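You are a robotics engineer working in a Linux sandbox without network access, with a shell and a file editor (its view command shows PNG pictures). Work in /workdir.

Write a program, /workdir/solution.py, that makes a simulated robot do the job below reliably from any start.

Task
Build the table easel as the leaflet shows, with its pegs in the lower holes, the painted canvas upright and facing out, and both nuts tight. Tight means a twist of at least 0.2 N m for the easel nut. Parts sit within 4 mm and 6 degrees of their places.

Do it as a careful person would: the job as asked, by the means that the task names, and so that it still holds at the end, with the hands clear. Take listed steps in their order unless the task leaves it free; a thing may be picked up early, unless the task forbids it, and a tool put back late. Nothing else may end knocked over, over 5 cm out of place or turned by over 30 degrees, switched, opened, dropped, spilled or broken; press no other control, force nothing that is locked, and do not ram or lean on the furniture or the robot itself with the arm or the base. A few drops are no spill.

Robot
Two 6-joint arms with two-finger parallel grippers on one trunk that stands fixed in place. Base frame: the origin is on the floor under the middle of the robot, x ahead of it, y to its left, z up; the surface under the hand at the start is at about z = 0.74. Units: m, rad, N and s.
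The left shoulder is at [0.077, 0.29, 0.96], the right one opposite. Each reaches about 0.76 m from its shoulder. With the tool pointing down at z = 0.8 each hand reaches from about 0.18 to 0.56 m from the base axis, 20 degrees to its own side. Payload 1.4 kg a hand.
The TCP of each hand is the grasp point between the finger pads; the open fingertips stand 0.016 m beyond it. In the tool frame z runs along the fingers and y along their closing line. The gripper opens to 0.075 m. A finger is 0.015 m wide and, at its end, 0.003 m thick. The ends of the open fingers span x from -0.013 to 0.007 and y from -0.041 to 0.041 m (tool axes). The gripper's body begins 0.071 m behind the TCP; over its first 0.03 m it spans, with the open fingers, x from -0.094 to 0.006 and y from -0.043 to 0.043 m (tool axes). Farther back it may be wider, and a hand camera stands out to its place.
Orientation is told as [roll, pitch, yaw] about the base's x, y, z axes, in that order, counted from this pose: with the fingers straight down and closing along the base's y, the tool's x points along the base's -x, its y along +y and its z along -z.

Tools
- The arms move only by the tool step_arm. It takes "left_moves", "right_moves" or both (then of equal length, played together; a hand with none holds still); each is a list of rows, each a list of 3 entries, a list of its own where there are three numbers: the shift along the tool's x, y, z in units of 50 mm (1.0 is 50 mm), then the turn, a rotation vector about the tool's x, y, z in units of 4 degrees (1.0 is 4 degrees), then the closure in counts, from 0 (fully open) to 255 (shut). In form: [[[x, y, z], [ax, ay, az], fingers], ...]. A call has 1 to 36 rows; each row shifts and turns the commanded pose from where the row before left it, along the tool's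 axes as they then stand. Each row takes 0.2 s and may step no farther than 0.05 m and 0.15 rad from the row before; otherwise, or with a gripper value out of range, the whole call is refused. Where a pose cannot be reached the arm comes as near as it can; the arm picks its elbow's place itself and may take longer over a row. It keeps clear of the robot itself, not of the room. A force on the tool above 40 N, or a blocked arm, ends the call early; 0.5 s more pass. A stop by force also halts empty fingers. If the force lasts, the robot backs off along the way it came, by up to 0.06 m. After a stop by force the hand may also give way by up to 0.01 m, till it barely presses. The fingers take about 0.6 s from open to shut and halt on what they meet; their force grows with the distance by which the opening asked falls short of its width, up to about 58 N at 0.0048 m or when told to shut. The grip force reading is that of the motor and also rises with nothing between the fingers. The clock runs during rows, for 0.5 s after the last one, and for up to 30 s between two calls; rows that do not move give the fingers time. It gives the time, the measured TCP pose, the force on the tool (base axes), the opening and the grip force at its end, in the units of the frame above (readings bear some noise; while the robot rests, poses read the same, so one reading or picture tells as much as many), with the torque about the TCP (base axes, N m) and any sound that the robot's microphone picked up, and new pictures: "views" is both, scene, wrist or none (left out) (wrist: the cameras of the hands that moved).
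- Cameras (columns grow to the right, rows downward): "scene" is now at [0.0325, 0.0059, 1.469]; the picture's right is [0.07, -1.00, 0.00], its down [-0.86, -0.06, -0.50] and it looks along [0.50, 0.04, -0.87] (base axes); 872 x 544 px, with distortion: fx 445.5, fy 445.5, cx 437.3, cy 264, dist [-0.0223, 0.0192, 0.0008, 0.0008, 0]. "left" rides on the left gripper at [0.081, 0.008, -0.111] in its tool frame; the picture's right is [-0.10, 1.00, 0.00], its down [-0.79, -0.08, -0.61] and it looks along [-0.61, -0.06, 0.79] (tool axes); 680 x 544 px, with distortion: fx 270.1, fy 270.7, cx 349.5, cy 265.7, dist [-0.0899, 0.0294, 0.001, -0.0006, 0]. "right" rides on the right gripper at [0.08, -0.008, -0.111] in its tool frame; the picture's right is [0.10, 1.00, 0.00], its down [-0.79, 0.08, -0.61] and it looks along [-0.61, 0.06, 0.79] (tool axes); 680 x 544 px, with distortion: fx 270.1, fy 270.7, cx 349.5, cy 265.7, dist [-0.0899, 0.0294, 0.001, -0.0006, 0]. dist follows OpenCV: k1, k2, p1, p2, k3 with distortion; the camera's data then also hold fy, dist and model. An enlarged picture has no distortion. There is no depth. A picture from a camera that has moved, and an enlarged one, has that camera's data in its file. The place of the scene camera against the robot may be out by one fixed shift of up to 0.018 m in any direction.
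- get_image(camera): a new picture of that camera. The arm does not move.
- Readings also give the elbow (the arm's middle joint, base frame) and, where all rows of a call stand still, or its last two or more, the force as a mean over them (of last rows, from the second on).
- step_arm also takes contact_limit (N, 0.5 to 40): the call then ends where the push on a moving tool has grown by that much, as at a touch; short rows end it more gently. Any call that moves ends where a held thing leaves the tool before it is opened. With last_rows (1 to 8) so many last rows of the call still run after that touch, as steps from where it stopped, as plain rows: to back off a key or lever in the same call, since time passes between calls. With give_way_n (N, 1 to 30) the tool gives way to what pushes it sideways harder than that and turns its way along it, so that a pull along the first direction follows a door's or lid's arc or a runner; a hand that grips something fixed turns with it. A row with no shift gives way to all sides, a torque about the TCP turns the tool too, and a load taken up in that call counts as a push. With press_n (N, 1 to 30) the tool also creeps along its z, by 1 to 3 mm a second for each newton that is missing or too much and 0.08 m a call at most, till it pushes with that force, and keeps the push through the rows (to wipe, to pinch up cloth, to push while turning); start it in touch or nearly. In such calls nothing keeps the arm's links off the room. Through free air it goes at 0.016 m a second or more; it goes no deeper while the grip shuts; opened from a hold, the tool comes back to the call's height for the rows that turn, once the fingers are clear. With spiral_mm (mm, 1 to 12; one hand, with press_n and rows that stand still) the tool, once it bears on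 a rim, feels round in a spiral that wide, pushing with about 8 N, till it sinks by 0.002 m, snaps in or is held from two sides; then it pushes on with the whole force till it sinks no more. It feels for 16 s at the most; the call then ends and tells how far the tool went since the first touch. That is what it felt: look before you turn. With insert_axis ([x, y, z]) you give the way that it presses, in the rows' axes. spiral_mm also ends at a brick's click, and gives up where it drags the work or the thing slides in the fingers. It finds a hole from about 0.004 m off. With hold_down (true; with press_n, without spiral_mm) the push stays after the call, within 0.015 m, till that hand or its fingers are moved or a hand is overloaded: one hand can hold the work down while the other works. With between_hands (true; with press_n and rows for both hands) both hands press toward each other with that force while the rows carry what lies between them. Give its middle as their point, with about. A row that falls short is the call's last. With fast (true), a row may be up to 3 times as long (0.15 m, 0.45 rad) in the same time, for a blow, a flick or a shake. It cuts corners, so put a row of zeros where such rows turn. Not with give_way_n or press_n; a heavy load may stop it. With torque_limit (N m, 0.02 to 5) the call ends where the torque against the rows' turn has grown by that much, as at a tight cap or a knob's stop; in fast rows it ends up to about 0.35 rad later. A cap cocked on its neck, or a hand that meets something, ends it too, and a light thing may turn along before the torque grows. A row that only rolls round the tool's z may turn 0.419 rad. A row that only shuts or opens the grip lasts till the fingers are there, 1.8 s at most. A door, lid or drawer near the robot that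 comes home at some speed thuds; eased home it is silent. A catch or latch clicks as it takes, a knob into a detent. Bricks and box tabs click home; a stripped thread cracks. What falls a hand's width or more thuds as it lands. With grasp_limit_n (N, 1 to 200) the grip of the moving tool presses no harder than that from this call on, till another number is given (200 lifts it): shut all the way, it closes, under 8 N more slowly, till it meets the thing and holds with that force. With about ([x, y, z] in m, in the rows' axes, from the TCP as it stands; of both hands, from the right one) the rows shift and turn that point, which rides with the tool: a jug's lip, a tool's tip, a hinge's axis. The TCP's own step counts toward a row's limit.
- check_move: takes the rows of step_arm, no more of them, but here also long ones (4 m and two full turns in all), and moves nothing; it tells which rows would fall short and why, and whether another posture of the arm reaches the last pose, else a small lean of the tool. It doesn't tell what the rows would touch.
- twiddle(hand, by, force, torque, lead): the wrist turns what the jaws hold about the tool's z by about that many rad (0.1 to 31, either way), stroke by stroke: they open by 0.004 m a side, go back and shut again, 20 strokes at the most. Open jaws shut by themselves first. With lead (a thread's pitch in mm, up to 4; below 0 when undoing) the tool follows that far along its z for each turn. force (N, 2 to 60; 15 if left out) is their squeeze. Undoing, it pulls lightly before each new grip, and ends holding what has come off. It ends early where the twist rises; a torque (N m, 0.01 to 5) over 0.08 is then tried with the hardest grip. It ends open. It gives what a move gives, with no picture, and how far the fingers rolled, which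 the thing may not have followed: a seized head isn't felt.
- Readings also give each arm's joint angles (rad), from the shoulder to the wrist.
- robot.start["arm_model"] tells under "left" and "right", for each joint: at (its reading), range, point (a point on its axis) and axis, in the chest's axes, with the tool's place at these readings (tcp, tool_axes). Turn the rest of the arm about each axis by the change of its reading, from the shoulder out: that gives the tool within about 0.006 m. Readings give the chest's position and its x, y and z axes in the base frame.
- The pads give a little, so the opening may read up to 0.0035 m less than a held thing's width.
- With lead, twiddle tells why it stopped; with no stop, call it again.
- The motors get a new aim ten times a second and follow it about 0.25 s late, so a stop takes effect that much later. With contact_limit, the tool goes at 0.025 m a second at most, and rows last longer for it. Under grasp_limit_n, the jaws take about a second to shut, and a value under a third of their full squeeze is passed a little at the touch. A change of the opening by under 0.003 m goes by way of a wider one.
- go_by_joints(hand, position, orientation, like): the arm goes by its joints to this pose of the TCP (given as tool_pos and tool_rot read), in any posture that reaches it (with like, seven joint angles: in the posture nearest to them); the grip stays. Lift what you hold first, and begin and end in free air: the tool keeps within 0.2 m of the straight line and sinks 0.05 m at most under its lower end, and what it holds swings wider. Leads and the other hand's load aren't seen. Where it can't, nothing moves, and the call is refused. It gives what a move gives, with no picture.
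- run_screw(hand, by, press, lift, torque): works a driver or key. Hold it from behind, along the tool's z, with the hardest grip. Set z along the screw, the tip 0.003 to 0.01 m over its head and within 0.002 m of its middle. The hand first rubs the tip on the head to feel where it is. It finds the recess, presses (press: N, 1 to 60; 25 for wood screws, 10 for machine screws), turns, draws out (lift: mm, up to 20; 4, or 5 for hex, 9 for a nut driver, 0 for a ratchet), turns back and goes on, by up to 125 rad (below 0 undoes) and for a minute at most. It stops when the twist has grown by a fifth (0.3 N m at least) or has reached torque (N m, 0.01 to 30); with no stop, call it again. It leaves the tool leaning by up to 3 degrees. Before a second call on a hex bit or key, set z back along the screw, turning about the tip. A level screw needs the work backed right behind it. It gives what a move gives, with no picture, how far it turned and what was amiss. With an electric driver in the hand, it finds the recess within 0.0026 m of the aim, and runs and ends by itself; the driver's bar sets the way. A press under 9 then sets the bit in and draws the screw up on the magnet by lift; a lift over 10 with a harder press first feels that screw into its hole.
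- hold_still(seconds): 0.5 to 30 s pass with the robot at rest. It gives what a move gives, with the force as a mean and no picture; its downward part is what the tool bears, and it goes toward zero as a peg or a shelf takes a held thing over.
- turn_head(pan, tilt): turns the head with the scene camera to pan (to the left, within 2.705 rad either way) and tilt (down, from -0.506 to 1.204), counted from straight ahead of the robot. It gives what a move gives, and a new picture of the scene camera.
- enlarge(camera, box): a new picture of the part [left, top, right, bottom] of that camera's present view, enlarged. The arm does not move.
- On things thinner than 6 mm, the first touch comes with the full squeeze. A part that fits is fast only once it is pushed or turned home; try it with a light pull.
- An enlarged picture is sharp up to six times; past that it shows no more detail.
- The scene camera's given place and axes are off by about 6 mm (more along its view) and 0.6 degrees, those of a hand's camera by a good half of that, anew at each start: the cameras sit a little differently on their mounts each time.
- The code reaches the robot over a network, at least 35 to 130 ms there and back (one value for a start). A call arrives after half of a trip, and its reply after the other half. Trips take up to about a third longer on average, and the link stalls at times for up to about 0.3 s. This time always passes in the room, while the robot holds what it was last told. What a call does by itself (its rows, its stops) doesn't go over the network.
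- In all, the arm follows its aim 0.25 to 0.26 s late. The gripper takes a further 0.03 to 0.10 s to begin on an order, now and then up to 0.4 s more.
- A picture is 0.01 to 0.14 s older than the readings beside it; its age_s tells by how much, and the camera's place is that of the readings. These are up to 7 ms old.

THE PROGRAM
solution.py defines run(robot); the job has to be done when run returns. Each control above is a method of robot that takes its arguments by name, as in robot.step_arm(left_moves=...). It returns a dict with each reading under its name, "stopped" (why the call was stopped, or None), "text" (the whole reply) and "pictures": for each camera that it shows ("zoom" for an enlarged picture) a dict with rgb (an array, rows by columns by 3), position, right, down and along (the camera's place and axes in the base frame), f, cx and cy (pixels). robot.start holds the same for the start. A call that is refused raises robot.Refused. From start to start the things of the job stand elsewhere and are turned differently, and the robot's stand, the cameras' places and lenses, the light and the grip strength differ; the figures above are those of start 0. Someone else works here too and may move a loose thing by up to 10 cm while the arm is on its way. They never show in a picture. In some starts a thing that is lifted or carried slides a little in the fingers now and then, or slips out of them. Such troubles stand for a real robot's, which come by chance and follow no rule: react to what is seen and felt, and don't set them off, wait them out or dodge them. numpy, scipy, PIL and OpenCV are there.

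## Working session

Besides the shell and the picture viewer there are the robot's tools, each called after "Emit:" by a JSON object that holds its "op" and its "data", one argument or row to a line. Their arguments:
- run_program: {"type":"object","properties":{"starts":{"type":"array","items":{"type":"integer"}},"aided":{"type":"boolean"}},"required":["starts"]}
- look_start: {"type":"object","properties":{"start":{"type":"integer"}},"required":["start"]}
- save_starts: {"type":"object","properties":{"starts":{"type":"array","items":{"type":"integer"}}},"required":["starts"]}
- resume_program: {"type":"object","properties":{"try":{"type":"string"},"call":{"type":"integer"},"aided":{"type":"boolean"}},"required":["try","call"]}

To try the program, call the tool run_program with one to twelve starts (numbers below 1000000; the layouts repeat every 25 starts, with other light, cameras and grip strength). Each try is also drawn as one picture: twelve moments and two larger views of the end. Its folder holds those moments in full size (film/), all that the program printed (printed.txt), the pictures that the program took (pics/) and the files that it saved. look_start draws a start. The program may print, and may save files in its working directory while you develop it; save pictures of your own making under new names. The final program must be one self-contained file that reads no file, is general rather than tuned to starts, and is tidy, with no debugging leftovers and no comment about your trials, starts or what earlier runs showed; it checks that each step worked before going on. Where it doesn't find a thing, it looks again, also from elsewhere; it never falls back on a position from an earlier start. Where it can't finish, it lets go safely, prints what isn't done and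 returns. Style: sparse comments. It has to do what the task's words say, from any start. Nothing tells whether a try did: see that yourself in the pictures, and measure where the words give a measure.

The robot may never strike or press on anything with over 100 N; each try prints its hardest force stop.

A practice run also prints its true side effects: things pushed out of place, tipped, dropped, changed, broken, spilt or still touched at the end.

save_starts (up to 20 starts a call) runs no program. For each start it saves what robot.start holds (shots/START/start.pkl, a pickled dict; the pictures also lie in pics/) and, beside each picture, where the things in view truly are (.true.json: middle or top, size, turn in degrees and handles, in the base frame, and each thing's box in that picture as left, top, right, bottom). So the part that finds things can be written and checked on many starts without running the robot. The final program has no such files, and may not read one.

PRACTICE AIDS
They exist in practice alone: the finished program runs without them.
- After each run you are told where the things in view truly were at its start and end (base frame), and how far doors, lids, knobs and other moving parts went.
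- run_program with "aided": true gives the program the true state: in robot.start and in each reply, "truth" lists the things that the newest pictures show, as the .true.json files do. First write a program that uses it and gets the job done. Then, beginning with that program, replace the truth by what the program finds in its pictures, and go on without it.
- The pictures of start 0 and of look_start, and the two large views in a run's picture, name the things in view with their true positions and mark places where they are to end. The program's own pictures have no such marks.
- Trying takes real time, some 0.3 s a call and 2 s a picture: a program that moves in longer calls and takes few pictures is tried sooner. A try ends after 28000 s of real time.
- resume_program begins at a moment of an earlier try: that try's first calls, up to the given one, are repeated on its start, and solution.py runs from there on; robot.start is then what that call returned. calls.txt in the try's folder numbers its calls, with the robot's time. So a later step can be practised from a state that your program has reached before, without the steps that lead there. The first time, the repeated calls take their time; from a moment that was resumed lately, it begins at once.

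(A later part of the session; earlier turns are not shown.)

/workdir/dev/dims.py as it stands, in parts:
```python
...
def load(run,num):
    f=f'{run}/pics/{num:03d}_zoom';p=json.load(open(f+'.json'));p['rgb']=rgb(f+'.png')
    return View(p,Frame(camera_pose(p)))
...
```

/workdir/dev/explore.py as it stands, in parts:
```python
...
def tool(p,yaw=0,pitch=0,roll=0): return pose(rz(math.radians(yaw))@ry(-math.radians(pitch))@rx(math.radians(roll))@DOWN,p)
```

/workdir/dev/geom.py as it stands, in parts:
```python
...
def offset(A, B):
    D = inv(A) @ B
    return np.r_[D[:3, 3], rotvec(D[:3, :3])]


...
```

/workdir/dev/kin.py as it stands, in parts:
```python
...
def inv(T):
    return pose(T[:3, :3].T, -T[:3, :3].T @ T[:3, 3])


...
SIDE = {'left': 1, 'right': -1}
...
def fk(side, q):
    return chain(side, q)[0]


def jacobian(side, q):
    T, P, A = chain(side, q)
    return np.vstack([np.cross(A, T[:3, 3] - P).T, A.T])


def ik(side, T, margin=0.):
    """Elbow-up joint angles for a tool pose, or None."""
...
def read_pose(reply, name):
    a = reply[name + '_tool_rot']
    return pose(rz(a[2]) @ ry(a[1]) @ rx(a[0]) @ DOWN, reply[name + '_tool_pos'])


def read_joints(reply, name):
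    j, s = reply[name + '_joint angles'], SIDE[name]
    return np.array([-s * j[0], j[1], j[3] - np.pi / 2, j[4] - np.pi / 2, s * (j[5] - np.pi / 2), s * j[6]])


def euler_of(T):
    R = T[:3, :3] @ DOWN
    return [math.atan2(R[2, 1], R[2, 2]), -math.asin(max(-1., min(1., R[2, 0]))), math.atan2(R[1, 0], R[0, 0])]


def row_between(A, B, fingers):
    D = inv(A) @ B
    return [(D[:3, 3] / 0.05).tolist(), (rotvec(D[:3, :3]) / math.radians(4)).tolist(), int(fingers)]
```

```bash
cd /workdir
cat > /tmp/k.py <<'E'
import sys,pickle;sys.path.insert(0,'/workdir/dev')
from kin import *
np.set_printoptions(precision=3,suppress=True,linewidth=190)
for st in(1,2,5):
  L=pickle.load(open(f'runs/007_start{st}/log.pkl','rb'))
  for h,s in SIDE.items():
    A=[];B=[]
    for l in L:
        if l['tag'] in('cal','rev','away') and h in l['cmd']:
            r=l['r'];q=ik(s,read_pose(r,h),-1)
            a=l['cmd'][h]-q
            if A and np.allclose(a,A[-1],atol=1e-4):continue
            A.append(a);B.append(jacobian(s,q).T@np.r_[r[h+'_wrist_force'],r[h+'_moment']])
    A=np.array(A);B=np.array(B);k=[np.polyfit(A[:,j],B[:,j],1) for j in range(6)]
    print(st,h,len(A),'kp',np.array(k)[:,0],'b',np.array(k)[:,1],'res',np.array([np.std(B[:,j]-np.polyval(k[j],A[:,j])) for j in range(6)]),'lag',abs(A).mean(0)*1e3)
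E
python /tmp/k.py
cat > solution.py <<'E'
import sys;sys.path.insert(0,'/workdir/dev')
from explore import *
BAND=np.array([4.5,12,10,7,6.5,7])/1e3
def run(robot):
    rng=np.random.default_rng(3);out=[]
    home={'left':tool((0.42,0.14,0.87),20,15),'right':tool((0.42,-0.14,0.95),-40,40)}
    cmd={}
    for h,T in home.items():
        robot.go_by_joints(hand=h,position=T[:3,3].tolist(),orientation=euler_of(T));cmd[h]=ik(SIDE[h],T)
    q0=dict(cmd);q={}
    def play(tag,seq,goal):
        rows={}
        for h in SIDE:
            Ts=[fk(SIDE[h],c) for c in [cmd[h]]+seq[h]];rows[h+'_moves']=[row_between(a,b,0) for a,b in zip(Ts,Ts[1:])];cmd[h]=seq[h][-1]
        r=robot.step_arm(**rows);before=dict(q)
        for h in SIDE:q[h]=ik(SIDE[h],read_pose(r,h),-1)
        out.append((tag,goal,dict(cmd),before,dict(q),r['stopped']));pickle.dump(out,open('fine.pkl','wb'))
    play('init',{h:[q0[h]] for h in SIDE},q0)
    for k in range(9):
        g={h:q0[h]+rng.uniform(-.008,.008,6) for h in SIDE}
        play('A',{h:[g[h]+np.sign(g[h]-q[h])*BAND]*2 for h in SIDE},g)
        g={h:q0[h]+rng.uniform(-.008,.008,6) for h in SIDE}
        play('B',{h:[g[h]+BAND*a*(-1)**i for i,a in enumerate(np.linspace(3.5,0,12))] for h in SIDE},g)
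        g={h:q0[h]+rng.uniform(-.008,.008,6) for h in SIDE}
        play('B2',{h:[g[h]+BAND*a*(-1)**(i//2) for i,a in enumerate(np.repeat(np.linspace(2.2,.8,7),2))]+[g[h]] for h in SIDE},g)
        g={h:q0[h]+rng.uniform(-.008,.008,6) for h in SIDE}
        play('C',{h:[g[h]+BAND*a for a in(-2.5,-2.5,-2.5,-.7,1,1)] for h in SIDE},g)
        g={h:q0[h]+rng.uniform(-.008,.008,6) for h in SIDE}
        play('C2',{h:[g[h]+BAND*a for a in(2.5,2.5,-1,-1)] for h in SIDE},g)
    for sg in(1,-1):
        for k in range(16):play('ramp',{h:[cmd[h]+sg*BAND*.3] for h in SIDE},q0)
E
```

```text
1 left 49 kp [-12.451   0.344 -50.578  26.86   -0.882  -3.119] b [ 0.027  0.005  0.093  0.147 -0.003 -0.004] res [0.193 0.298 0.341 0.331 0.099 0.063] lag [ 4.631 11.777  7.088  6.62   4.986  7.747]
1 right 54 kp [-15.73   -4.986 -27.325  20.435  -6.102  -5.495] b [-0.007  0.105  0.301  0.181  0.05  -0.   ] res [0.192 0.292 0.454 0.365 0.101 0.073] lag [4.389 8.732 7.277 4.276 7.858 7.764]
2 left 47 kp [-12.696   8.154 -36.956   8.178  -1.917  -2.621] b [-0.009  0.01   0.137  0.062 -0.019  0.013] res [0.221 0.346 0.541 0.433 0.095 0.075] lag [4.049 8.834 9.902 7.281 4.565 7.111]
2 right 54 kp [-19.022   1.189 -16.087 -13.939  -1.015  -4.463] b [-0.016  0.008 -0.05  -0.037  0.009  0.006] res [0.222 0.241 0.518 0.376 0.1   0.056] lag [3.638 9.097 5.866 8.24  9.102 6.815]
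5 left 55 kp [-13.067  13.015 -46.21   25.899  -2.907  -2.901] b [ 0.025  0.012  0.303  0.154 -0.028  0.008] res [0.219 0.275 0.436 0.404 0.099 0.072] lag [ 5.67   6.893 11.544  8.095  7.009  6.769]
5 right 54 kp [-14.304  -1.932 -28.07   13.031  -7.641  -4.298] b [ 0.02   0.122  0.323  0.168  0.055 -0.021] res [0.193 0.257 0.418 0.345 0.095 0.065] lag [3.635 8.145 6.67  5.249 6.259 4.796]
```

Emit:
{"op": "run_program", "data": {
  "starts": [1,2]
}}

```text
start 1: the program crashed; ended at 4 s after 5 calls; force stops 0; side effects: none; picture: runs/008_start1/film.png
truly, at the start (base frame, m): easel cross rail middle [0.513, 0.002, 0.749], turned 133.0 degrees; easel foot middle [0.448, -0.174, 0.772], turned -55.0 degrees; easel upright middle [0.355, 0.325, 0.76], turned 0.0 degrees; ledge peg middle [0.344, -0.276, 0.752], turned -89.0 degrees; easel foot middle [0.68, -0.095, 0.766], turned -158.0 degrees; easel upright middle [0.405, 0.325, 0.76], turned 0.0 degrees; ledge peg middle [0.345, -0.331, 0.752], turned -89.0 degrees; easel ledge middle [0.588, 0.329, 0.764], turned -23.0 degrees; painted canvas middle [0.575, -0.243, 0.81], turned -89.0 degrees; easel head rail middle [0.39, 0.135, 0.747], turned -179.0 degrees; easel nut middle [0.511, -0.437, 0.747], turned -73.0 degrees; easel nut middle [0.595, -0.115, 0.75], turned -139.0 degrees; canvas board middle [0.457, -0.245, 0.758], turned -89.0 degrees; upright board middle [0.48, 0.325, 0.747], turned -90.0 degrees
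truly, at the end (base frame, m): easel cross rail middle [0.513, 0.002, 0.749], turned 133.0 degrees; easel foot middle [0.448, -0.174, 0.772], turned -55.0 degrees; easel upright middle [0.355, 0.325, 0.76], turned 0.0 degrees; ledge peg middle [0.344, -0.276, 0.752], turned -89.0 degrees; easel foot middle [0.68, -0.095, 0.766], turned -158.0 degrees; easel upright middle [0.405, 0.325, 0.76], turned 0.0 degrees; ledge peg middle [0.345, -0.331, 0.752], turned -89.0 degrees; easel ledge middle [0.588, 0.329, 0.764], turned -23.0 degrees; painted canvas middle [0.575, -0.243, 0.81], turned -89.0 degrees; easel head rail middle [0.39, 0.135, 0.747], turned -179.0 degrees; easel nut middle [0.511, -0.437, 0.747], turned -73.0 degrees; easel nut middle [0.595, -0.115, 0.75], turned -139.0 degrees; upright board middle [0.48, 0.325, 0.747], turned -90.0 degrees; canvas board middle [0.457, -0.245, 0.758], turned -89.0 degrees
Traceback (most recent call last):
  File "solution.py", line 23, in run
    play('B',{h:[g[h]+BAND*a*(-1)**i for i,a in enumerate(np.linspace(3.5,0,12))] for h in SIDE},g)
    ~~~~^^^^^^^^^^^^^^^^^^^^^^^^^^^^^^^^^^^^^^^^^^^^^^^^^^^^^^^^^^^^^^^^^^^^^^^^^^^^^^^^^^^^^^^^^^^
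  File "solution.py", line 15, in play
    r=robot.step_arm(**rows);before=dict(q)
Refused: row 2 steps farther than a row can; nothing moved

start 2: the program crashed; ended at 4 s after 5 calls; force stops 0; side effects: none; picture: runs/008_start2/film.png
truly, at the start (base frame, m): easel cross rail middle [0.441, 0.044, 0.749], turned 9.0 degrees; easel foot middle [0.535, -0.077, 0.766], turned 68.0 degrees; easel upright middle [0.358, 0.288, 0.76], turned 4.0 degrees; ledge peg middle [0.36, -0.295, 0.752], turned -87.0 degrees; easel foot middle [0.539, -0.387, 0.771], turned -176.0 degrees; easel upright middle [0.408, 0.291, 0.76], turned 4.0 degrees; ledge peg middle [0.363, -0.35, 0.752], turned -87.0 degrees; easel ledge middle [0.543, 0.408, 0.756], turned 167.0 degrees; painted canvas middle [0.589, -0.253, 0.81], turned -87.0 degrees; easel head rail middle [0.633, 0.219, 0.754], turned 166.0 degrees; easel nut middle [0.406, -0.063, 0.747], turned -17.0 degrees; easel nut middle [0.683, -0.228, 0.747], turned 168.0 degrees; canvas board middle [0.472, -0.259, 0.758], turned -87.0 degrees; upright board middle [0.483, 0.297, 0.747], turned -86.0 degrees
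truly, at the end (base frame, m): easel cross rail middle [0.441, 0.044, 0.749], turned 9.0 degrees; easel foot middle [0.535, -0.077, 0.766], turned 68.0 degrees; easel upright middle [0.358, 0.288, 0.76], turned 4.0 degrees; ledge peg middle [0.36, -0.295, 0.752], turned -87.0 degrees; easel foot middle [0.539, -0.387, 0.771], turned -176.0 degrees; easel upright middle [0.408, 0.291, 0.76], turned 4.0 degrees; ledge peg middle [0.363, -0.35, 0.752], turned -87.0 degrees; easel ledge middle [0.543, 0.408, 0.756], turned 167.0 degrees; painted canvas middle [0.589, -0.253, 0.81], turned -87.0 degrees; easel nut middle [0.406, -0.063, 0.747], turned -17.0 degrees; easel nut middle [0.683, -0.228, 0.747], turned 168.0 degrees; upright board middle [0.483, 0.297, 0.747], turned -86.0 degrees; canvas board middle [0.472, -0.259, 0.758], turned -87.0 degrees; table easel leaflet middle [0.849, 0.013, 0.873], turned -89.0 degrees
Traceback (most recent call last):
  File "solution.py", line 23, in run
    play('B',{h:[g[h]+BAND*a*(-1)**i for i,a in enumerate(np.linspace(3.5,0,12))] for h in SIDE},g)
    ~~~~^^^^^^^^^^^^^^^^^^^^^^^^^^^^^^^^^^^^^^^^^^^^^^^^^^^^^^^^^^^^^^^^^^^^^^^^^^^^^^^^^^^^^^^^^^^
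  File "solution.py", line 15, in play
    r=robot.step_arm(**rows);before=dict(q)
Refused: row 2 steps farther than a row can; nothing moved
```

```bash
cd /workdir; sed -i 's/np.linspace(3.5,0,12)/np.linspace(2.4,0,12)/' solution.py; cat solution.py | sed -n 20,26p
cat > /tmp/f.py <<'E'
import sys,pickle,glob;sys.path.insert(0,'/workdir/dev')
from kin import *
np.set_printoptions(precision=1,suppress=True,linewidth=190)
for f in sorted(glob.glob(sys.argv[1]+'*/fine.pkl')):
  L=pickle.load(open(f,'rb'))
  for h,s in SIDE.items():
    print(f,h)
    for tag in dict.fromkeys(l[0] for l in L):
        if tag in('init','ramp'):continue
        E=np.array([l[4][h]-l[1][h] for l in L if l[0]==tag]);X=np.array([fk(s,l[4][h])[:3,3]-fk(s,l[1][h])[:3,3] for l in L if l[0]==tag])
        print(f'  {tag:3s} mean',E.mean(0)*1e3,'sd',E.std(0)*1e3,'tcp mean',X.mean(0)*1e3,'sd',X.std(0)*1e3)
  R=np.array([l[2]['left']-l[4]['left'] for l in L if l[0]=='ramp'])*1e3
  if len(R):print(R.T.round().astype(int))
E
```

```text
        g={h:q0[h]+rng.uniform(-.008,.008,6) for h in SIDE}
        play('A',{h:[g[h]+np.sign(g[h]-q[h])*BAND]*2 for h in SIDE},g)
        g={h:q0[h]+rng.uniform(-.008,.008,6) for h in SIDE}
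        play('B',{h:[g[h]+BAND*a*(-1)**i for i,a in enumerate(np.linspace(2.4,0,12))] for h in SIDE},g)
        g={h:q0[h]+rng.uniform(-.008,.008,6) for h in SIDE}
        play('B2',{h:[g[h]+BAND*a*(-1)**(i//2) for i,a in enumerate(np.repeat(np.linspace(2.2,.8,7),2))]+[g[h]] for h in SIDE},g)
        g={h:q0[h]+rng.uniform(-.008,.008,6) for h in SIDE}
```

Emit:
{"op": "run_program", "data": {
  "starts": [1]
}}

```text
start 1: the program crashed; ended at 4 s after 5 calls; force stops 0; side effects: none; picture: runs/009_start1/film.png
truly, at the start (base frame, m): easel cross rail middle [0.513, 0.002, 0.749], turned 133.0 degrees; easel foot middle [0.448, -0.174, 0.772], turned -55.0 degrees; easel upright middle [0.355, 0.325, 0.76], turned 0.0 degrees; ledge peg middle [0.344, -0.276, 0.752], turned -89.0 degrees; easel foot middle [0.68, -0.095, 0.766], turned -158.0 degrees; easel upright middle [0.405, 0.325, 0.76], turned 0.0 degrees; ledge peg middle [0.345, -0.331, 0.752], turned -89.0 degrees; easel ledge middle [0.588, 0.329, 0.764], turned -23.0 degrees; painted canvas middle [0.575, -0.243, 0.81], turned -89.0 degrees; easel head rail middle [0.39, 0.135, 0.747], turned -179.0 degrees; easel nut middle [0.511, -0.437, 0.747], turned -73.0 degrees; easel nut middle [0.595, -0.115, 0.75], turned -139.0 degrees; canvas board middle [0.457, -0.245, 0.758], turned -89.0 degrees; upright board middle [0.48, 0.325, 0.747], turned -90.0 degrees
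truly, at the end (base frame, m): easel cross rail middle [0.513, 0.002, 0.749], turned 133.0 degrees; easel foot middle [0.448, -0.174, 0.772], turned -55.0 degrees; easel upright middle [0.355, 0.325, 0.76], turned 0.0 degrees; ledge peg middle [0.344, -0.276, 0.752], turned -89.0 degrees; easel foot middle [0.68, -0.095, 0.766], turned -158.0 degrees; easel upright middle [0.405, 0.325, 0.76], turned 0.0 degrees; ledge peg middle [0.345, -0.331, 0.752], turned -89.0 degrees; easel ledge middle [0.588, 0.329, 0.764], turned -23.0 degrees; painted canvas middle [0.575, -0.243, 0.81], turned -89.0 degrees; easel head rail middle [0.39, 0.135, 0.747], turned -179.0 degrees; easel nut middle [0.511, -0.437, 0.747], turned -73.0 degrees; easel nut middle [0.595, -0.115, 0.75], turned -139.0 degrees; upright board middle [0.48, 0.325, 0.747], turned -90.0 degrees; canvas board middle [0.457, -0.245, 0.758], turned -89.0 degrees
Traceback (most recent call last):
  File "solution.py", line 23, in run
    play('B',{h:[g[h]+BAND*a*(-1)**i for i,a in enumerate(np.linspace(2.4,0,12))] for h in SIDE},g)
    ~~~~^^^^^^^^^^^^^^^^^^^^^^^^^^^^^^^^^^^^^^^^^^^^^^^^^^^^^^^^^^^^^^^^^^^^^^^^^^^^^^^^^^^^^^^^^^^
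  File "solution.py", line 15, in play
    r=robot.step_arm(**rows);before=dict(q)
Refused: row 2 steps farther than a row can; nothing moved
```

```bash
cd /workdir; python /tmp/f.py runs/009
```

```text
runs/009_start1/fine.pkl left
  A   mean [ 1.  -0.9  1.7 -3.  -3.9 -2.3] sd [0. 0. 0. 0. 0. 0.] tcp mean [ 0.1 -0.3 -0. ] sd [0. 0. 0.]
runs/009_start1/fine.pkl right
  A   mean [-0.4  2.8  2.8 -1.3  2.9 -2.8] sd [0. 0. 0. 0. 0. 0.] tcp mean [-0.5  0.1 -2. ] sd [0. 0. 0.]
```

```bash
cd /workdir; sed -i 's/^BAND=.*/BAND=np.array([4.5,12,-10,7,6.5,7])\/1e3/; s/np.sign(g\[h\]-q\[h\])\*BAND/np.sign(g[h]-q[h])*abs(BAND)/' solution.py; cat > /tmp/mock.py <<'E'
import sys;sys.path.insert(0,'/workdir');sys.path.insert(0,'/workdir/dev')
import os;os.chdir('/tmp')
from kin import *
import solution
class R:
    def go_by_joints(s,**k):pass
    def step_arm(s,**k):
        for m in k.values():
            for r in m: assert np.linalg.norm(r[0])<1 and np.linalg.norm(r[1])*.0698<.15,r
        return dict(left_tool_pos=[.42,.14,.87],right_tool_pos=[.42,-.14,.87],left_tool_rot=[0,0,0],right_tool_rot=[0,0,0],stopped=None)
solution.run(R())
E
python /tmp/mock.py && echo ok
```

```text
ok
```

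Emit:
{"op": "run_program", "data": {
  "starts": [1]
}}

```text
start 1: the program ran to its end; ended at 126 s after 80 calls; force stops 0; side effects: none; picture: runs/010_start1/film.png
truly, at the start (base frame, m): easel cross rail middle [0.513, 0.002, 0.749], turned 133.0 degrees; easel foot middle [0.448, -0.174, 0.772], turned -55.0 degrees; easel upright middle [0.355, 0.325, 0.76], turned 0.0 degrees; ledge peg middle [0.344, -0.276, 0.752], turned -89.0 degrees; easel foot middle [0.68, -0.095, 0.766], turned -158.0 degrees; easel upright middle [0.405, 0.325, 0.76], turned 0.0 degrees; ledge peg middle [0.345, -0.331, 0.752], turned -89.0 degrees; easel ledge middle [0.588, 0.329, 0.764], turned -23.0 degrees; painted canvas middle [0.575, -0.243, 0.81], turned -89.0 degrees; easel head rail middle [0.39, 0.135, 0.747], turned -179.0 degrees; easel nut middle [0.511, -0.437, 0.747], turned -73.0 degrees; easel nut middle [0.595, -0.115, 0.75], turned -139.0 degrees; canvas board middle [0.457, -0.245, 0.758], turned -89.0 degrees; upright board middle [0.48, 0.325, 0.747], turned -90.0 degrees
truly, at the end (base frame, m): easel cross rail middle [0.513, 0.002, 0.749], turned 133.0 degrees; easel foot middle [0.448, -0.174, 0.772], turned -55.0 degrees; easel upright middle [0.355, 0.325, 0.76], turned 0.0 degrees; ledge peg middle [0.344, -0.276, 0.752], turned -89.0 degrees; easel foot middle [0.68, -0.095, 0.766], turned -158.0 degrees; easel upright middle [0.405, 0.325, 0.76], turned 0.0 degrees; ledge peg middle [0.345, -0.331, 0.752], turned -89.0 degrees; easel ledge middle [0.588, 0.329, 0.764], turned -23.0 degrees; painted canvas middle [0.575, -0.243, 0.81], turned -89.0 degrees; easel head rail middle [0.39, 0.135, 0.747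], turned -179.0 degrees; easel nut middle [0.511, -0.437, 0.747], turned -73.0 degrees; easel nut middle [0.595, -0.115, 0.75], turned -139.0 degrees; upright board middle [0.48, 0.325, 0.747], turned -90.0 degrees; canvas board middle [0.457, -0.245, 0.758], turned -89.0 degrees
```

```bash
cd /workdir; python /tmp/f.py runs/010
```

```text
runs/010_start1/fine.pkl left
  A   mean [1.1 0.1 2.2 0.3 0.8 1.7] sd [2.  3.3 3.2 3.6 2.5 1.8] tcp mean [-0.5  0.8 -0.6] sd [1.2 0.7 0.7]
  B   mean [-0.3  1.2  2.7 -0.9 -0.5  1.5] sd [1.2 3.3 3.6 1.3 1.  2.3] tcp mean [-0.8  0.1 -1.1] sd [0.9 0.5 1.2]
  B2  mean [-0.1  0.1  2.9  1.4  0.7  1.6] sd [1.7 2.3 3.5 2.6 1.5 2.3] tcp mean [-1.1  0.5 -0.8] sd [0.9 0.4 1. ]
  C   mean [-0.7 -3.9  4.   0.8  1.9  3. ] sd [1.7 4.1 5.8 3.1 2.  2. ] tcp mean [-1.   0.4  0.4] sd [1.  0.6 0.6]
  C2  mean [-0.   2.   7.6 -4.3 -1.1  0.8] sd [1.5 3.5 2.9 2.4 1.9 1.5] tcp mean [-1.5  0.5 -2.6] sd [0.6 0.5 0.7]
runs/010_start1/fine.pkl right
  A   mean [-0.   0.7  1.1  1.1  1.5  0.3] sd [1.6 2.6 3.3 4.1 2.  3.6] tcp mean [-0.6 -0.1 -0.7] sd [1.2 0.9 0.9]
  B   mean [0.1 0.4 1.9 0.5 0.7 1.3] sd [1.7 2.6 3.2 3.8 1.4 2. ] tcp mean [-0.6 -0.3 -0.7] sd [0.5 0.5 0.7]
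  B2  mean [0.1 0.6 1.9 1.5 1.3 0.5] sd [1.2 2.2 3.5 3.7 1.4 2. ] tcp mean [-0.8 -0.3 -0.9] sd [0.6 0.3 0.8]
  C   mean [-0.5 -2.7  5.4 -0.  -1.2  2.3] sd [1.4 2.8 4.2 3.4 2.8 2.7] tcp mean [-1.  -1.2 -0.5] sd [0.6 0.4 0.4]
  C2  mean [-0.6  2.4  2.7 -1.7 -0.1 -2.1] sd [1.8 3.4 4.3 3.8 1.6 3.2] tcp mean [-0.1 -0.3 -1.6] sd [0.7 0.7 1. ]
[[ -2  -2   1   1   0   2   1   3   5   6   6   7   8   9   8   8   7   5   5   4   3   4   2   1   2   0  -1  -1  -3  -1  -1  -3]
 [-11  -8  -4   0   3   7   9  12  14  15  12  12  16  14  17  16  12   7   3   1  -3  -5  -9 -10 -12 -14 -15 -15 -16 -17 -12 -15]
 [  0  -2  -6  -9 -11 -15  -6  -9 -13 -13 -12 -15 -18 -15 -16 -18 -13  -7  -4  -3   0   2   6   6   3   5   7   9  11  11   3   6]
 [ -3  -1   2   4   1   5  -1   1  -2   1   0   4   6   7   7   8   4  -2  -3  -3  -1  -3  -6  -5  -3  -4  -7  -9  -9 -12  -4  -6]
 [ -3  -1  -2   0   3   4   3   5   1   4   6   4   6   4   6   6   2   2   0  -3  -3  -5  -2  -4  -6  -6  -7  -8  -8 -11  -6  -6]
 [ -4  -1   0   1   2   3   3   6   0   3   4   2   4  -1   1   1  -1  -3  -4  -7  -5  -8  -8  -8 -10 -12 -10 -10  -6 -10  -9 -11]]
```

```bash
cd /workdir; cat > /tmp/k.py <<'E'
import sys,pickle;sys.path.insert(0,'/workdir/dev')
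from geom import *
np.set_printoptions(precision=2,suppress=True,linewidth=190)
for st in(1,2):
  O=pickle.load(open(f'/tmp/cal{st}.pkl','rb'))
  for h,s in SIDE.items():
    o=[x for x in O if x['side']==h]
    M=[inv(read_pose(x['r'],h))@x['read'] for x in o];print('mount sd',np.std([offset(M[0],m) for m in M],0)*1e3)
    M=[inv(fk(s,read_joints(x['r'],h)))@x['read'] for x in o];print('mount sd by joints',np.std([offset(M[0],m) for m in M],0)*1e3)
    d=np.array([ik(s,read_pose(x['r'],h),-1)-read_joints(x['r'],h) for x in o]);print('  dq',d.mean(0)*1e3,d.std(0)*1e3)
    d=np.array([fk(s,read_joints(x['r'],h))[:3,3]-x['r'][h+'_tool_pos'] for x in o]);print('  dp',d.mean(0)*1e3,d.std(0)*1e3)
print(o[0]['r']);print(o[0]['read'])
E
python /tmp/k.py; cat runs/007_start1/pics/007_left.json
```

```text
mount sd [0.38 0.55 0.4  1.08 0.75 0.78]
mount sd by joints [0.33 0.56 0.46 1.08 1.04 0.98]
  dq [-0.1  -0.17 -0.27  0.29 -0.11  0.13] [0.56 0.81 1.12 1.02 0.94 1.01]
  dp [-0.    0.03 -0.12] [0.2  0.19 0.23]
mount sd [0.2  0.22 0.12 0.82 0.92 0.75]
mount sd by joints [0.22 0.3  0.32 1.38 1.07 0.96]
  dq [-0.2  -0.4   0.36 -0.3   0.01  0.36] [0.66 0.89 1.13 1.14 0.88 0.63]
  dp [-0.03  0.08 -0.06] [0.24 0.21 0.29]
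mount sd [0.49 0.35 0.26 0.6  0.64 0.59]
mount sd by joints [0.55 0.4  0.23 0.89 0.82 0.98]
  dq [ 0.2   0.01 -0.11 -0.14 -0.   -0.08] [0.59 0.85 0.95 1.21 0.85 1.03]
  dp [-0.09 -0.06 -0.04] [0.22 0.19 0.3 ]
mount sd [0.18 0.12 0.16 0.54 0.8  0.49]
mount sd by joints [0.24 0.2  0.26 0.81 1.07 0.73]
  dq [-0.36  0.66 -0.54  0.31  0.4   0.03] [0.68 1.   1.44 1.31 0.86 1.07]
  dp [-0.06  0.03  0.09] [0.2  0.3  0.31]
{'stopped': None, 'text': "time_s: 103.7\nleft_tool_pos: [0.152, 0.5496, 0.9543]\nleft_tool_rot: [0.0, -0.007, 1.051]\nleft_wrist_force: [0.3, -0.4, 0.9]\nleft_moment: [0.01, -0.02, 0.04]\nleft_gripper_width: 0.075\nleft_grasp_force: 0.0\nleft_joint angles: [-1.196, 0.14, 0.0, 1.775, 1.218, 1.569, -0.145]\nleft_elbow: [0.081, 0.353, 1.2212]\nright_tool_pos: [0.4479, 0.0554, 1.0141]\nright_tool_rot: [-0.387, -0.206, 2.045]\nright_wrist_force: [1.5, 0.9, 0.2]\nright_moment: [-0.05, 0.03, -0.02]\nright_gripper_width: 0.075\nright_grasp_force: 0.1\nright_joint angles: [0.801, 0.764, 0.0, 0.679, 1.264, 1.513, -1.19]\nright_elbow: [0.2012, -0.154, 1.1499]\nright joints allow a turn about the tool's z of: [0.175, -0.698]\nchest position: [-0.0001, 0.0001, 0.96]\nchest axes: [[1.0, 0.0, 0.0], [0.0, 1.0, 0.0], [0.0, 0.0, 1.0]]\nhead pan, tilt: [0.0, 0.949]", 'time_s': 103.7, 'left_tool_pos': [0.152, 0.5496, 0.9543], 'left_tool_rot': [0.0, -0.007, 1.051], 'left_wrist_force': [0.3, -0.4, 0.9], 'left_moment': [0.01, -0.02, 0.04], 'left_gripper_width': 0.075, 'left_grasp_force': 0.0, 'left_joint angles': [-1.196, 0.14, 0.0, 1.775, 1.218, 1.569, -0.145], 'left_elbow': [0.081, 0.353, 1.2212], 'right_tool_pos': [0.4479, 0.0554, 1.0141], 'right_tool_rot': [-0.387, -0.206, 2.045], 'right_wrist_force': [1.5, 0.9, 0.2], 'right_moment': [-0.05, 0.03, -0.02], 'right_gripper_width':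 0.075, 'right_grasp_force': 0.1, 'right_joint angles': [0.801, 0.764, 0.0, 0.679, 1.264, 1.513, -1.19], 'right_elbow': [0.2012, -0.154, 1.1499], "right joints allow a turn about the tool's z of": [0.175, -0.698], 'chest position': [-0.0001, 0.0001, 0.96], 'chest axes': [[1.0, 0.0, 0.0], [0.0, 1.0, 0.0], [0.0, 0.0, 1.0]], 'head pan, tilt': [0.0, 0.949]}
[[-0.81 -0.57 -0.12  0.46]
 [-0.44  0.45  0.78 -0.05]
 [-0.39  0.69 -0.61  1.1 ]
 [ 0.    0.    0.    1.  ]]
{"position": [0.2718, 0.1101, 1.0779], "right": [0.7751, 0.4811, 0.4095], "down": [0.1021, -0.735, 0.6703], "along": [0.6235, -0.4777, -0.6189], "f": 270.1, "cx": 349.5, "cy": 265.7, "fy": 270.7, "dist": [-0.0899, 0.0294, 0.001, -0.0006, 0], "model": "radial", "age_s": 0.042}
```

```bash
cd /workdir
cat > solution.py <<'E'
import sys;sys.path.insert(0,'/workdir/dev')
from explore import *
def run(robot):
    for h,s in SIDE.items():
        T=tool((0.13,0.56*s,0.98),70*s);robot.go_by_joints(hand=h,position=T[:3,3].tolist(),orientation=euler_of(T))
    p=robot.turn_head(pan=0,tilt=0.95)['pictures']['scene'];out=[p]
    H,W=p['rgb'].shape[:2];z=1300/p['f'];w=np.array([W,H])/z/2
    for v in(-.17,.2):
        for u in(-.6,0,.6):
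            c=np.clip(np.array([u,v])*p['f']+(p['cx'],p['cy']),w,np.array([W,H])-w)
            out.append(robot.enlarge(camera='scene',box=[int(k) for k in np.r_[c-w,c+w]])['pictures']['zoom'])
    pickle.dump(out,open('survey.pkl','wb'))
E
```

```text
(no output)
```

Emit:
{"op": "run_program", "data": {
  "starts": [0,3,4,6,7,8,9,10,11]
}}

```text
start 0: the program ran to its end; ended at 6 s after 9 calls; force stops 0; side effects: none; picture: runs/011_start0/film.png
truly, at the start (base frame, m): easel cross rail middle [0.596, 0.052, 0.749], turned 14.0 degrees; easel foot middle [0.489, -0.385, 0.77], turned -3.0 degrees; easel upright middle [0.349, 0.362, 0.76], turned 1.0 degrees; ledge peg middle [0.377, -0.238, 0.752], turned -91.0 degrees; easel foot middle [0.415, -0.073, 0.771], turned 37.0 degrees; easel upright middle [0.399, 0.363, 0.76], turned 1.0 degrees; ledge peg middle [0.376, -0.293, 0.752], turned -91.0 degrees; easel ledge middle [0.661, 0.233, 0.75], turned 89.0 degrees; painted canvas middle [0.609, -0.213, 0.81], turned -91.0 degrees; easel head rail middle [0.507, 0.275, 0.757], turned 32.0 degrees; easel nut middle [0.579, -0.338, 0.75], turned -72.0 degrees; easel nut middle [0.304, -0.184, 0.747], turned 134.0 degrees; canvas board middle [0.491, -0.211, 0.758], turned -91.0 degrees; upright board middle [0.474, 0.364, 0.747], turned -89.0 degrees
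truly, at the end (base frame, m): easel cross rail middle [0.596, 0.052, 0.749], turned 14.0 degrees; easel foot middle [0.489, -0.385, 0.77], turned -3.0 degrees; easel upright middle [0.349, 0.362, 0.76], turned 1.0 degrees; ledge peg middle [0.377, -0.238, 0.752], turned -91.0 degrees; easel foot middle [0.415, -0.073, 0.771], turned 37.0 degrees; easel upright middle [0.399, 0.363, 0.76], turned 1.0 degrees; ledge peg middle [0.376, -0.293, 0.752], turned -91.0 degrees; easel ledge middle [0.661, 0.233, 0.75], turned 89.0 degrees; painted canvas middle [0.609, -0.213, 0.81], turned -91.0 degrees; easel head rail middle [0.507, 0.275, 0.757], turned 32.0 degrees; easel nut middle [0.579, -0.338, 0.75], turned -72.0 degrees; easel nut middle [0.304, -0.184, 0.747], turned 134.0 degrees; green rag middle [0.423, -0.643, 0.758], its own corners [[0.356, -0.705, 0.743], [0.392, -0.633, 0.741], [0.452, -0.515, 0.741], [0.413, -0.69, 0.744]], 27% lying open

start 3: the program ran to its end; ended at 5 s after 9 calls; force stops 0; side effects: none; picture: runs/011_start3/film.png
truly, at the start (base frame, m): easel cross rail middle [0.617, 0.041, 0.749], turned -91.0 degrees; easel foot middle [0.489, -0.139, 0.772], turned -78.0 degrees; easel upright middle [0.366, 0.372, 0.76], turned 1.0 degrees; ledge peg middle [0.367, -0.224, 0.752], turned -90.0 degrees; easel foot middle [0.426, 0.093, 0.766], turned -154.0 degrees; easel upright middle [0.416, 0.373, 0.76], turned 1.0 degrees; ledge peg middle [0.367, -0.279, 0.752], turned -90.0 degrees; easel ledge middle [0.494, 0.373, 0.764], turned -89.0 degrees; painted canvas middle [0.598, -0.195, 0.81], turned -90.0 degrees; easel head rail middle [0.562, 0.298, 0.757], turned 85.0 degrees; easel nut middle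 [0.718, 0.041, 0.747], turned 34.0 degrees; easel nut middle [0.503, -0.252, 0.753], turned -103.0 degrees; green rag middle [0.423, -0.643, 0.758], its own corners [[0.356, -0.704, 0.743], [0.392, -0.632, 0.741], [0.453, -0.515, 0.741], [0.414, -0.69, 0.744]], 27% lying open; upright board middle [0.491, 0.373, 0.747], turned -89.0 degrees; canvas board middle [0.48, -0.195, 0.758], turned -90.0 degrees
truly, at the end (base frame, m): easel cross rail middle [0.617, 0.041, 0.749], turned -91.0 degrees; easel foot middle [0.489, -0.139, 0.772], turned -78.0 degrees; easel upright middle [0.366, 0.372, 0.76], turned 1.0 degrees; ledge peg middle [0.367, -0.224, 0.752], turned -90.0 degrees; easel foot middle [0.426, 0.093, 0.766], turned -154.0 degrees; easel upright middle [0.416, 0.373, 0.76], turned 1.0 degrees; ledge peg middle [0.367, -0.279, 0.752], turned -90.0 degrees; easel ledge middle [0.494, 0.373, 0.764], turned -89.0 degrees; painted canvas middle [0.598, -0.195, 0.81], turned -90.0 degrees; easel head rail middle [0.562, 0.298, 0.757], turned 85.0 degrees; easel nut middle [0.718, 0.041, 0.747], turned 34.0 degrees; easel nut middle [0.503, -0.252, 0.753], turned -103.0 degrees; green rag middle [0.423, -0.643, 0.758], its own corners [[0.356, -0.704, 0.743], [0.392, -0.632, 0.741], [0.453, -0.515, 0.741], [0.414, -0.69, 0.744]], 27% lying open

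start 4: the program ran to its end; ended at 6 s after 9 calls; force stops 0; side effects: none; picture: runs/011_start4/film.png
truly, at the start (base frame, m): easel cross rail middle [0.543, 0.031, 0.749], turned 57.0 degrees; easel foot middle [0.388, -0.153, 0.772], turned -95.0 degrees; easel upright middle [0.276, 0.332, 0.76], turned -1.0 degrees; ledge peg middle [0.313, -0.272, 0.752], turned -95.0 degrees; easel foot middle [0.383, -0.218, 0.772], turned -95.0 degrees; easel upright middle [0.326, 0.332, 0.76], turned -1.0 degrees; ledge peg middle [0.309, -0.326, 0.752], turned -95.0 degrees; easel ledge middle [0.445, 0.38, 0.764], turned 95.0 degrees; painted canvas middle [0.546, -0.261, 0.81], turned -95.0 degrees; easel head rail middle [0.582, 0.353, 0.751], turned -61.0 degrees; easel nut middle [0.489, -0.314, 0.753], turned -49.0 degrees; easel nut middle [0.429, -0.039, 0.747], turned -89.0 degrees; canvas board middle [0.428, -0.251, 0.758], turned -95.0 degrees; upright board middle [0.401, 0.331, 0.747], turned -91.0 degrees
truly, at the end (base frame, m): easel cross rail middle [0.543, 0.031, 0.749], turned 57.0 degrees; easel foot middle [0.388, -0.153, 0.772], turned -95.0 degrees; easel upright middle [0.276, 0.332, 0.76], turned -1.0 degrees; ledge peg middle [0.313, -0.272, 0.752], turned -95.0 degrees; easel foot middle [0.383, -0.218, 0.772], turned -95.0 degrees; easel upright middle [0.326, 0.332, 0.76], turned -1.0 degrees; ledge peg middle [0.309, -0.326, 0.752], turned -95.0 degrees; easel ledge middle [0.445, 0.38, 0.764], turned 95.0 degrees; painted canvas middle [0.546, -0.261, 0.81], turned -95.0 degrees; easel head rail middle [0.582, 0.353, 0.751], turned -61.0 degrees; easel nut middle [0.489, -0.314, 0.753], turned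 -49.0 degrees; easel nut middle [0.429, -0.039, 0.747], turned -89.0 degrees; green rag middle [0.373, -0.693, 0.758], its own corners [[0.306, -0.755, 0.743], [0.342, -0.683, 0.741], [0.402, -0.565, 0.741], [0.363, -0.74, 0.744]], 27% lying open; upright board middle [0.401, 0.331, 0.747], turned -91.0 degrees

start 6: the program ran to its end; ended at 5 s after 9 calls; force stops 0; side effects: none; picture: runs/011_start6/film.png
truly, at the start (base frame, m): easel cross rail middle [0.459, -0.067, 0.749], turned -85.0 degrees; easel foot middle [0.661, -0.069, 0.766], turned -29.0 degrees; easel upright middle [0.417, 0.214, 0.76], turned -3.0 degrees; ledge peg middle [0.417, -0.375, 0.752], turned -90.0 degrees; easel foot middle [0.556, -0.567, 0.766], turned 90.0 degrees; easel upright middle [0.467, 0.212, 0.76], turned -3.0 degrees; ledge peg middle [0.417, -0.43, 0.752], turned -90.0 degrees; easel ledge middle [0.533, -0.023, 0.75], turned 91.0 degrees; painted canvas middle [0.648, -0.345, 0.81], turned -90.0 degrees; easel head rail middle [0.709, 0.147, 0.755], turned 105.0 degrees; easel nut middle [0.529, -0.169, 0.747], turned 128.0 degrees; easel nut middle [0.529, -0.25, 0.753], turned 140.0 degrees; green rag middle [0.473, -0.793, 0.758], its own corners [[0.406, -0.855, 0.743], [0.442, -0.783, 0.741], [0.502, -0.665, 0.741], [0.463, -0.84, 0.744]], 27% lying open; upright board middle [0.542, 0.208, 0.747], turned -93.0 degrees
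truly, at the end (base frame, m): easel cross rail middle [0.459, -0.067, 0.749], turned -85.0 degrees; easel foot middle [0.661, -0.069, 0.766], turned -29.0 degrees; easel upright middle [0.417, 0.214, 0.76], turned -3.0 degrees; ledge peg middle [0.417, -0.375, 0.752], turned -90.0 degrees; easel foot middle [0.556, -0.567, 0.766], turned 90.0 degrees; easel upright middle [0.467, 0.212, 0.76], turned -3.0 degrees; ledge peg middle [0.417, -0.43, 0.752], turned -90.0 degrees; easel ledge middle [0.533, -0.023, 0.75], turned 91.0 degrees; painted canvas middle [0.648, -0.345, 0.81], turned -90.0 degrees; easel head rail middle [0.709, 0.147, 0.755], turned 105.0 degrees; easel nut middle [0.529, -0.169, 0.747], turned 128.0 degrees; easel nut middle [0.529, -0.25, 0.753], turned 140.0 degrees

start 7: the program ran to its end; ended at 6 s after 9 calls; force stops 0; side effects: none; picture: runs/011_start7/film.png
truly, at the start (base frame, m): easel cross rail middle [0.412, 0.059, 0.749], turned -31.0 degrees; easel foot middle [0.409, -0.075, 0.766], turned 78.0 degrees; easel upright middle [0.355, 0.275, 0.76], turned 0.0 degrees; ledge peg middle [0.382, -0.316, 0.752], turned -91.0 degrees; easel foot middle [0.617, 0.005, 0.766], turned -110.0 degrees; easel upright middle [0.405, 0.275, 0.76], turned 0.0 degrees; ledge peg middle [0.381, -0.371, 0.752], turned -91.0 degrees; easel ledge middle [0.5, 0.303, 0.764], turned 88.0 degrees; painted canvas middle [0.614, -0.29, 0.81], turned -91.0 degrees; easel head rail middle [0.676, 0.167, 0.747], turned -93.0 degrees; easel nut middle [0.58, -0.362, 0.753], turned 90.0 degrees; easel nut middle [0.506, -0.328, 0.753], turned 104.0 degrees; canvas board middle [0.496, -0.288, 0.758], turned -91.0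 degrees; upright board middle [0.48, 0.275, 0.747], turned -90.0 degrees
truly, at the end (base frame, m): easel cross rail middle [0.412, 0.059, 0.749], turned -31.0 degrees; easel foot middle [0.409, -0.075, 0.766], turned 78.0 degrees; easel upright middle [0.355, 0.275, 0.76], turned 0.0 degrees; ledge peg middle [0.382, -0.316, 0.752], turned -91.0 degrees; easel foot middle [0.617, 0.005, 0.766], turned -110.0 degrees; easel upright middle [0.405, 0.275, 0.76], turned 0.0 degrees; ledge peg middle [0.381, -0.371, 0.752], turned -91.0 degrees; easel ledge middle [0.5, 0.303, 0.764], turned 88.0 degrees; painted canvas middle [0.614, -0.29, 0.81], turned -91.0 degrees; easel head rail middle [0.676, 0.167, 0.747], turned -93.0 degrees; easel nut middle [0.58, -0.362, 0.753], turned 90.0 degrees; easel nut middle [0.506, -0.328, 0.753], turned 104.0 degrees; green rag middle [0.423, -0.743, 0.758], its own corners [[0.356, -0.805, 0.743], [0.392, -0.733, 0.741], [0.452, -0.615, 0.741], [0.413, -0.79, 0.744]], 27% lying open

start 8: the program ran to its end; ended at 6 s after 9 calls; force stops 0; side effects: none; picture: runs/011_start8/film.png
truly, at the start (base frame, m): easel cross rail middle [0.63, 0.023, 0.749], turned 127.0 degrees; easel foot middle [0.456, -0.137, 0.77], turned -41.0 degrees; easel upright middle [0.355, 0.273, 0.76], turned 3.0 degrees; ledge peg middle [0.367, -0.325, 0.752], turned -90.0 degrees; easel foot middle [0.496, -0.302, 0.772], turned 122.0 degrees; easel upright middle [0.405, 0.275, 0.76], turned 3.0 degrees; ledge peg middle [0.367, -0.38, 0.752], turned -90.0 degrees; easel ledge middle [0.416, 0.013, 0.75], turned -21.0 degrees; painted canvas middle [0.598, -0.295, 0.81], turned -90.0 degrees; easel head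 rail middle [0.598, 0.376, 0.755], turned 32.0 degrees; easel nut middle [0.311, -0.297, 0.747], turned -59.0 degrees; easel nut middle [0.54, -0.501, 0.747], turned -74.0 degrees; canvas board middle [0.48, -0.295, 0.758], turned -90.0 degrees; upright board middle [0.48, 0.279, 0.747], turned -87.0 degrees
truly, at the end (base frame, m): easel cross rail middle [0.63, 0.023, 0.749], turned 127.0 degrees; easel foot middle [0.456, -0.137, 0.77], turned -41.0 degrees; easel upright middle [0.355, 0.273, 0.76], turned 3.0 degrees; ledge peg middle [0.367, -0.325, 0.752], turned -90.0 degrees; easel foot middle [0.496, -0.302, 0.772], turned 122.0 degrees; easel upright middle [0.405, 0.275, 0.76], turned 3.0 degrees; ledge peg middle [0.367, -0.38, 0.752], turned -90.0 degrees; easel ledge middle [0.416, 0.013, 0.75], turned -21.0 degrees; painted canvas middle [0.598, -0.295, 0.81], turned -90.0 degrees; easel head rail middle [0.598, 0.376, 0.755], turned 32.0 degrees; easel nut middle [0.311, -0.297, 0.747], turned -59.0 degrees; easel nut middle [0.54, -0.501, 0.747], turned -74.0 degrees; green rag middle [0.423, -0.743, 0.758], its own corners [[0.356, -0.805, 0.743], [0.392, -0.733, 0.741], [0.452, -0.615, 0.741], [0.413, -0.79, 0.744]], 27% lying open

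start 9: the program ran to its end; ended at 5 s after 9 calls; force stops 0; side effects: none; picture: runs/011_start9/film.png
truly, at the start (base frame, m): easel cross rail middle [0.397, -0.1, 0.749], turned -99.0 degrees; easel foot middle [0.702, -0.325, 0.766], turned -180.0 degrees; easel upright middle [0.384, 0.229, 0.76], turned -4.0 degrees; ledge peg middle [0.417, -0.375, 0.752], turned -90.0 degrees; easel foot middle [0.562, -0.214, 0.77], turned -89.0 degrees; easel upright middle [0.434, 0.226, 0.76], turned -4.0 degrees; ledge peg middle [0.417, -0.43, 0.752], turned -90.0 degrees; easel ledge middle [0.509, 0.164, 0.764], turned 78.0 degrees; painted canvas middle [0.648, -0.345, 0.81], turned -90.0 degrees; easel head rail middle [0.649, 0.125, 0.755], turned -16.0 degrees; easel nut middle [0.469, -0.152, 0.747], turned -176.0 degrees; easel nut middle [0.609, -0.413, 0.753], turned 121.0 degrees; canvas board middle [0.53, -0.345, 0.758], turned -90.0 degrees; upright board middle [0.509, 0.221, 0.747], turned -94.0 degrees
truly, at the end (base frame, m): easel cross rail middle [0.397, -0.1, 0.749], turned -99.0 degrees; easel foot middle [0.702, -0.325, 0.766], turned -180.0 degrees; easel upright middle [0.384, 0.229, 0.76], turned -4.0 degrees; ledge peg middle [0.417, -0.375, 0.752], turned -90.0 degrees; easel foot middle [0.562, -0.214, 0.77], turned -89.0 degrees; easel upright middle [0.434, 0.226, 0.76], turned -4.0 degrees; ledge peg middle [0.417, -0.43, 0.752], turned -90.0 degrees; easel ledge middle [0.509, 0.164, 0.764], turned 78.0 degrees; painted canvas middle [0.648, -0.345, 0.81], turned -90.0 degrees; easel head rail middle [0.649, 0.125, 0.755], turned -16.0 degrees; easel nut middle [0.469, -0.152, 0.747], turned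 -176.0 degrees; easel nut middle [0.609, -0.413, 0.753], turned 121.0 degrees

start 10: the program ran to its end; ended at 5 s after 9 calls; force stops 0; side effects: none; picture: runs/011_start10/film.png
truly, at the start (base frame, m): easel cross rail middle [0.771, -0.126, 0.749], turned -93.0 degrees; easel foot middle [0.468, -0.056, 0.769], turned -142.0 degrees; easel upright middle [0.443, 0.295, 0.76], turned 2.0 degrees; ledge peg middle [0.467, -0.275, 0.752], turned -90.0 degrees; easel foot middle [0.532, -0.215, 0.772], turned -90.0 degrees; easel upright middle [0.493, 0.297, 0.76], turned 2.0 degrees; ledge peg middle [0.467, -0.33, 0.752], turned -90.0 degrees; easel ledge middle [0.564, 0.213, 0.762], turned 106.0 degrees; painted canvas middle [0.698, -0.245, 0.81], turned -90.0 degrees; easel head rail middle [0.7, 0.347, 0.758], turned 48.0 degrees; easel nut middle [0.536, 0.064, 0.747], turned 145.0 degrees; easel nut middle [0.49, -0.44, 0.747], turned -161.0 degrees; upright board middle [0.568, 0.299, 0.747], turned -88.0 degrees; green rag middle [0.523, -0.693, 0.758], its own corners [[0.456, -0.755, 0.743], [0.492, -0.683, 0.741], [0.552, -0.565, 0.741], [0.513, -0.74, 0.744]], 27% lying open
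truly, at the end (base frame, m): easel cross rail middle [0.771, -0.126, 0.749], turned -93.0 degrees; easel foot middle [0.468, -0.056, 0.769], turned -142.0 degrees; easel upright middle [0.443, 0.295, 0.76], turned 2.0 degrees; ledge peg middle [0.467, -0.275, 0.752], turned -90.0 degrees; easel foot middle [0.532, -0.215, 0.772], turned -90.0 degrees; easel upright middle [0.493, 0.297, 0.76], turned 2.0 degrees; ledge peg middle [0.467, -0.33, 0.752], turned -90.0 degrees; easel ledge middle [0.564, 0.213, 0.762], turned 106.0 degrees; painted canvas middle [0.698, -0.245, 0.81], turned -90.0 degrees; easel head rail middle [0.7, 0.347, 0.758], turned 48.0 degrees; easel nut middle [0.536, 0.064, 0.747], turned 145.0 degrees; easel nut middle [0.49, -0.44, 0.747], turned -161.0 degrees

start 11: the program ran to its end; ended at 5 s after 9 calls; force stops 0; side effects: none; picture: runs/011_start11/film.png
truly, at the start (base frame, m): easel cross rail middle [0.551, 0.124, 0.749], turned 165.0 degrees; easel foot middle [0.507, -0.013, 0.769], turned 56.0 degrees; easel upright middle [0.448, 0.344, 0.76], turned 5.0 degrees; ledge peg middle [0.467, -0.225, 0.752], turned -90.0 degrees; easel foot middle [0.543, -0.369, 0.766], turned -87.0 degrees; easel upright middle [0.498, 0.349, 0.76], turned 5.0 degrees; ledge peg middle [0.467, -0.28, 0.752], turned -90.0 degrees; easel ledge middle [0.576, 0.355, 0.764], turned -85.0 degrees; painted canvas middle [0.698, -0.195, 0.81], turned -90.0 degrees; easel head rail middle [0.735, 0.326, 0.756], turned -178.0 degrees; easel nut middle [0.632, 0.037, 0.747], turned -71.0 degrees; green rag middle [0.523, -0.643, 0.758], its own corners [[0.456, -0.705, 0.743], [0.492, -0.633, 0.741], [0.552,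 -0.515, 0.741], [0.513, -0.69, 0.744]], 27% lying open; upright board middle [0.573, 0.355, 0.747], turned -85.0 degrees
truly, at the end (base frame, m): easel cross rail middle [0.551, 0.124, 0.749], turned 165.0 degrees; easel foot middle [0.507, -0.013, 0.769], turned 56.0 degrees; easel upright middle [0.448, 0.344, 0.76], turned 5.0 degrees; ledge peg middle [0.467, -0.225, 0.752], turned -90.0 degrees; easel foot middle [0.543, -0.369, 0.766], turned -87.0 degrees; easel upright middle [0.498, 0.349, 0.76], turned 5.0 degrees; ledge peg middle [0.467, -0.28, 0.752], turned -90.0 degrees; easel ledge middle [0.576, 0.355, 0.764], turned -85.0 degrees; painted canvas middle [0.698, -0.195, 0.81], turned -90.0 degrees; easel head rail middle [0.735, 0.326, 0.756], turned -178.0 degrees; easel nut middle [0.632, 0.037, 0.747], turned -71.0 degrees
```

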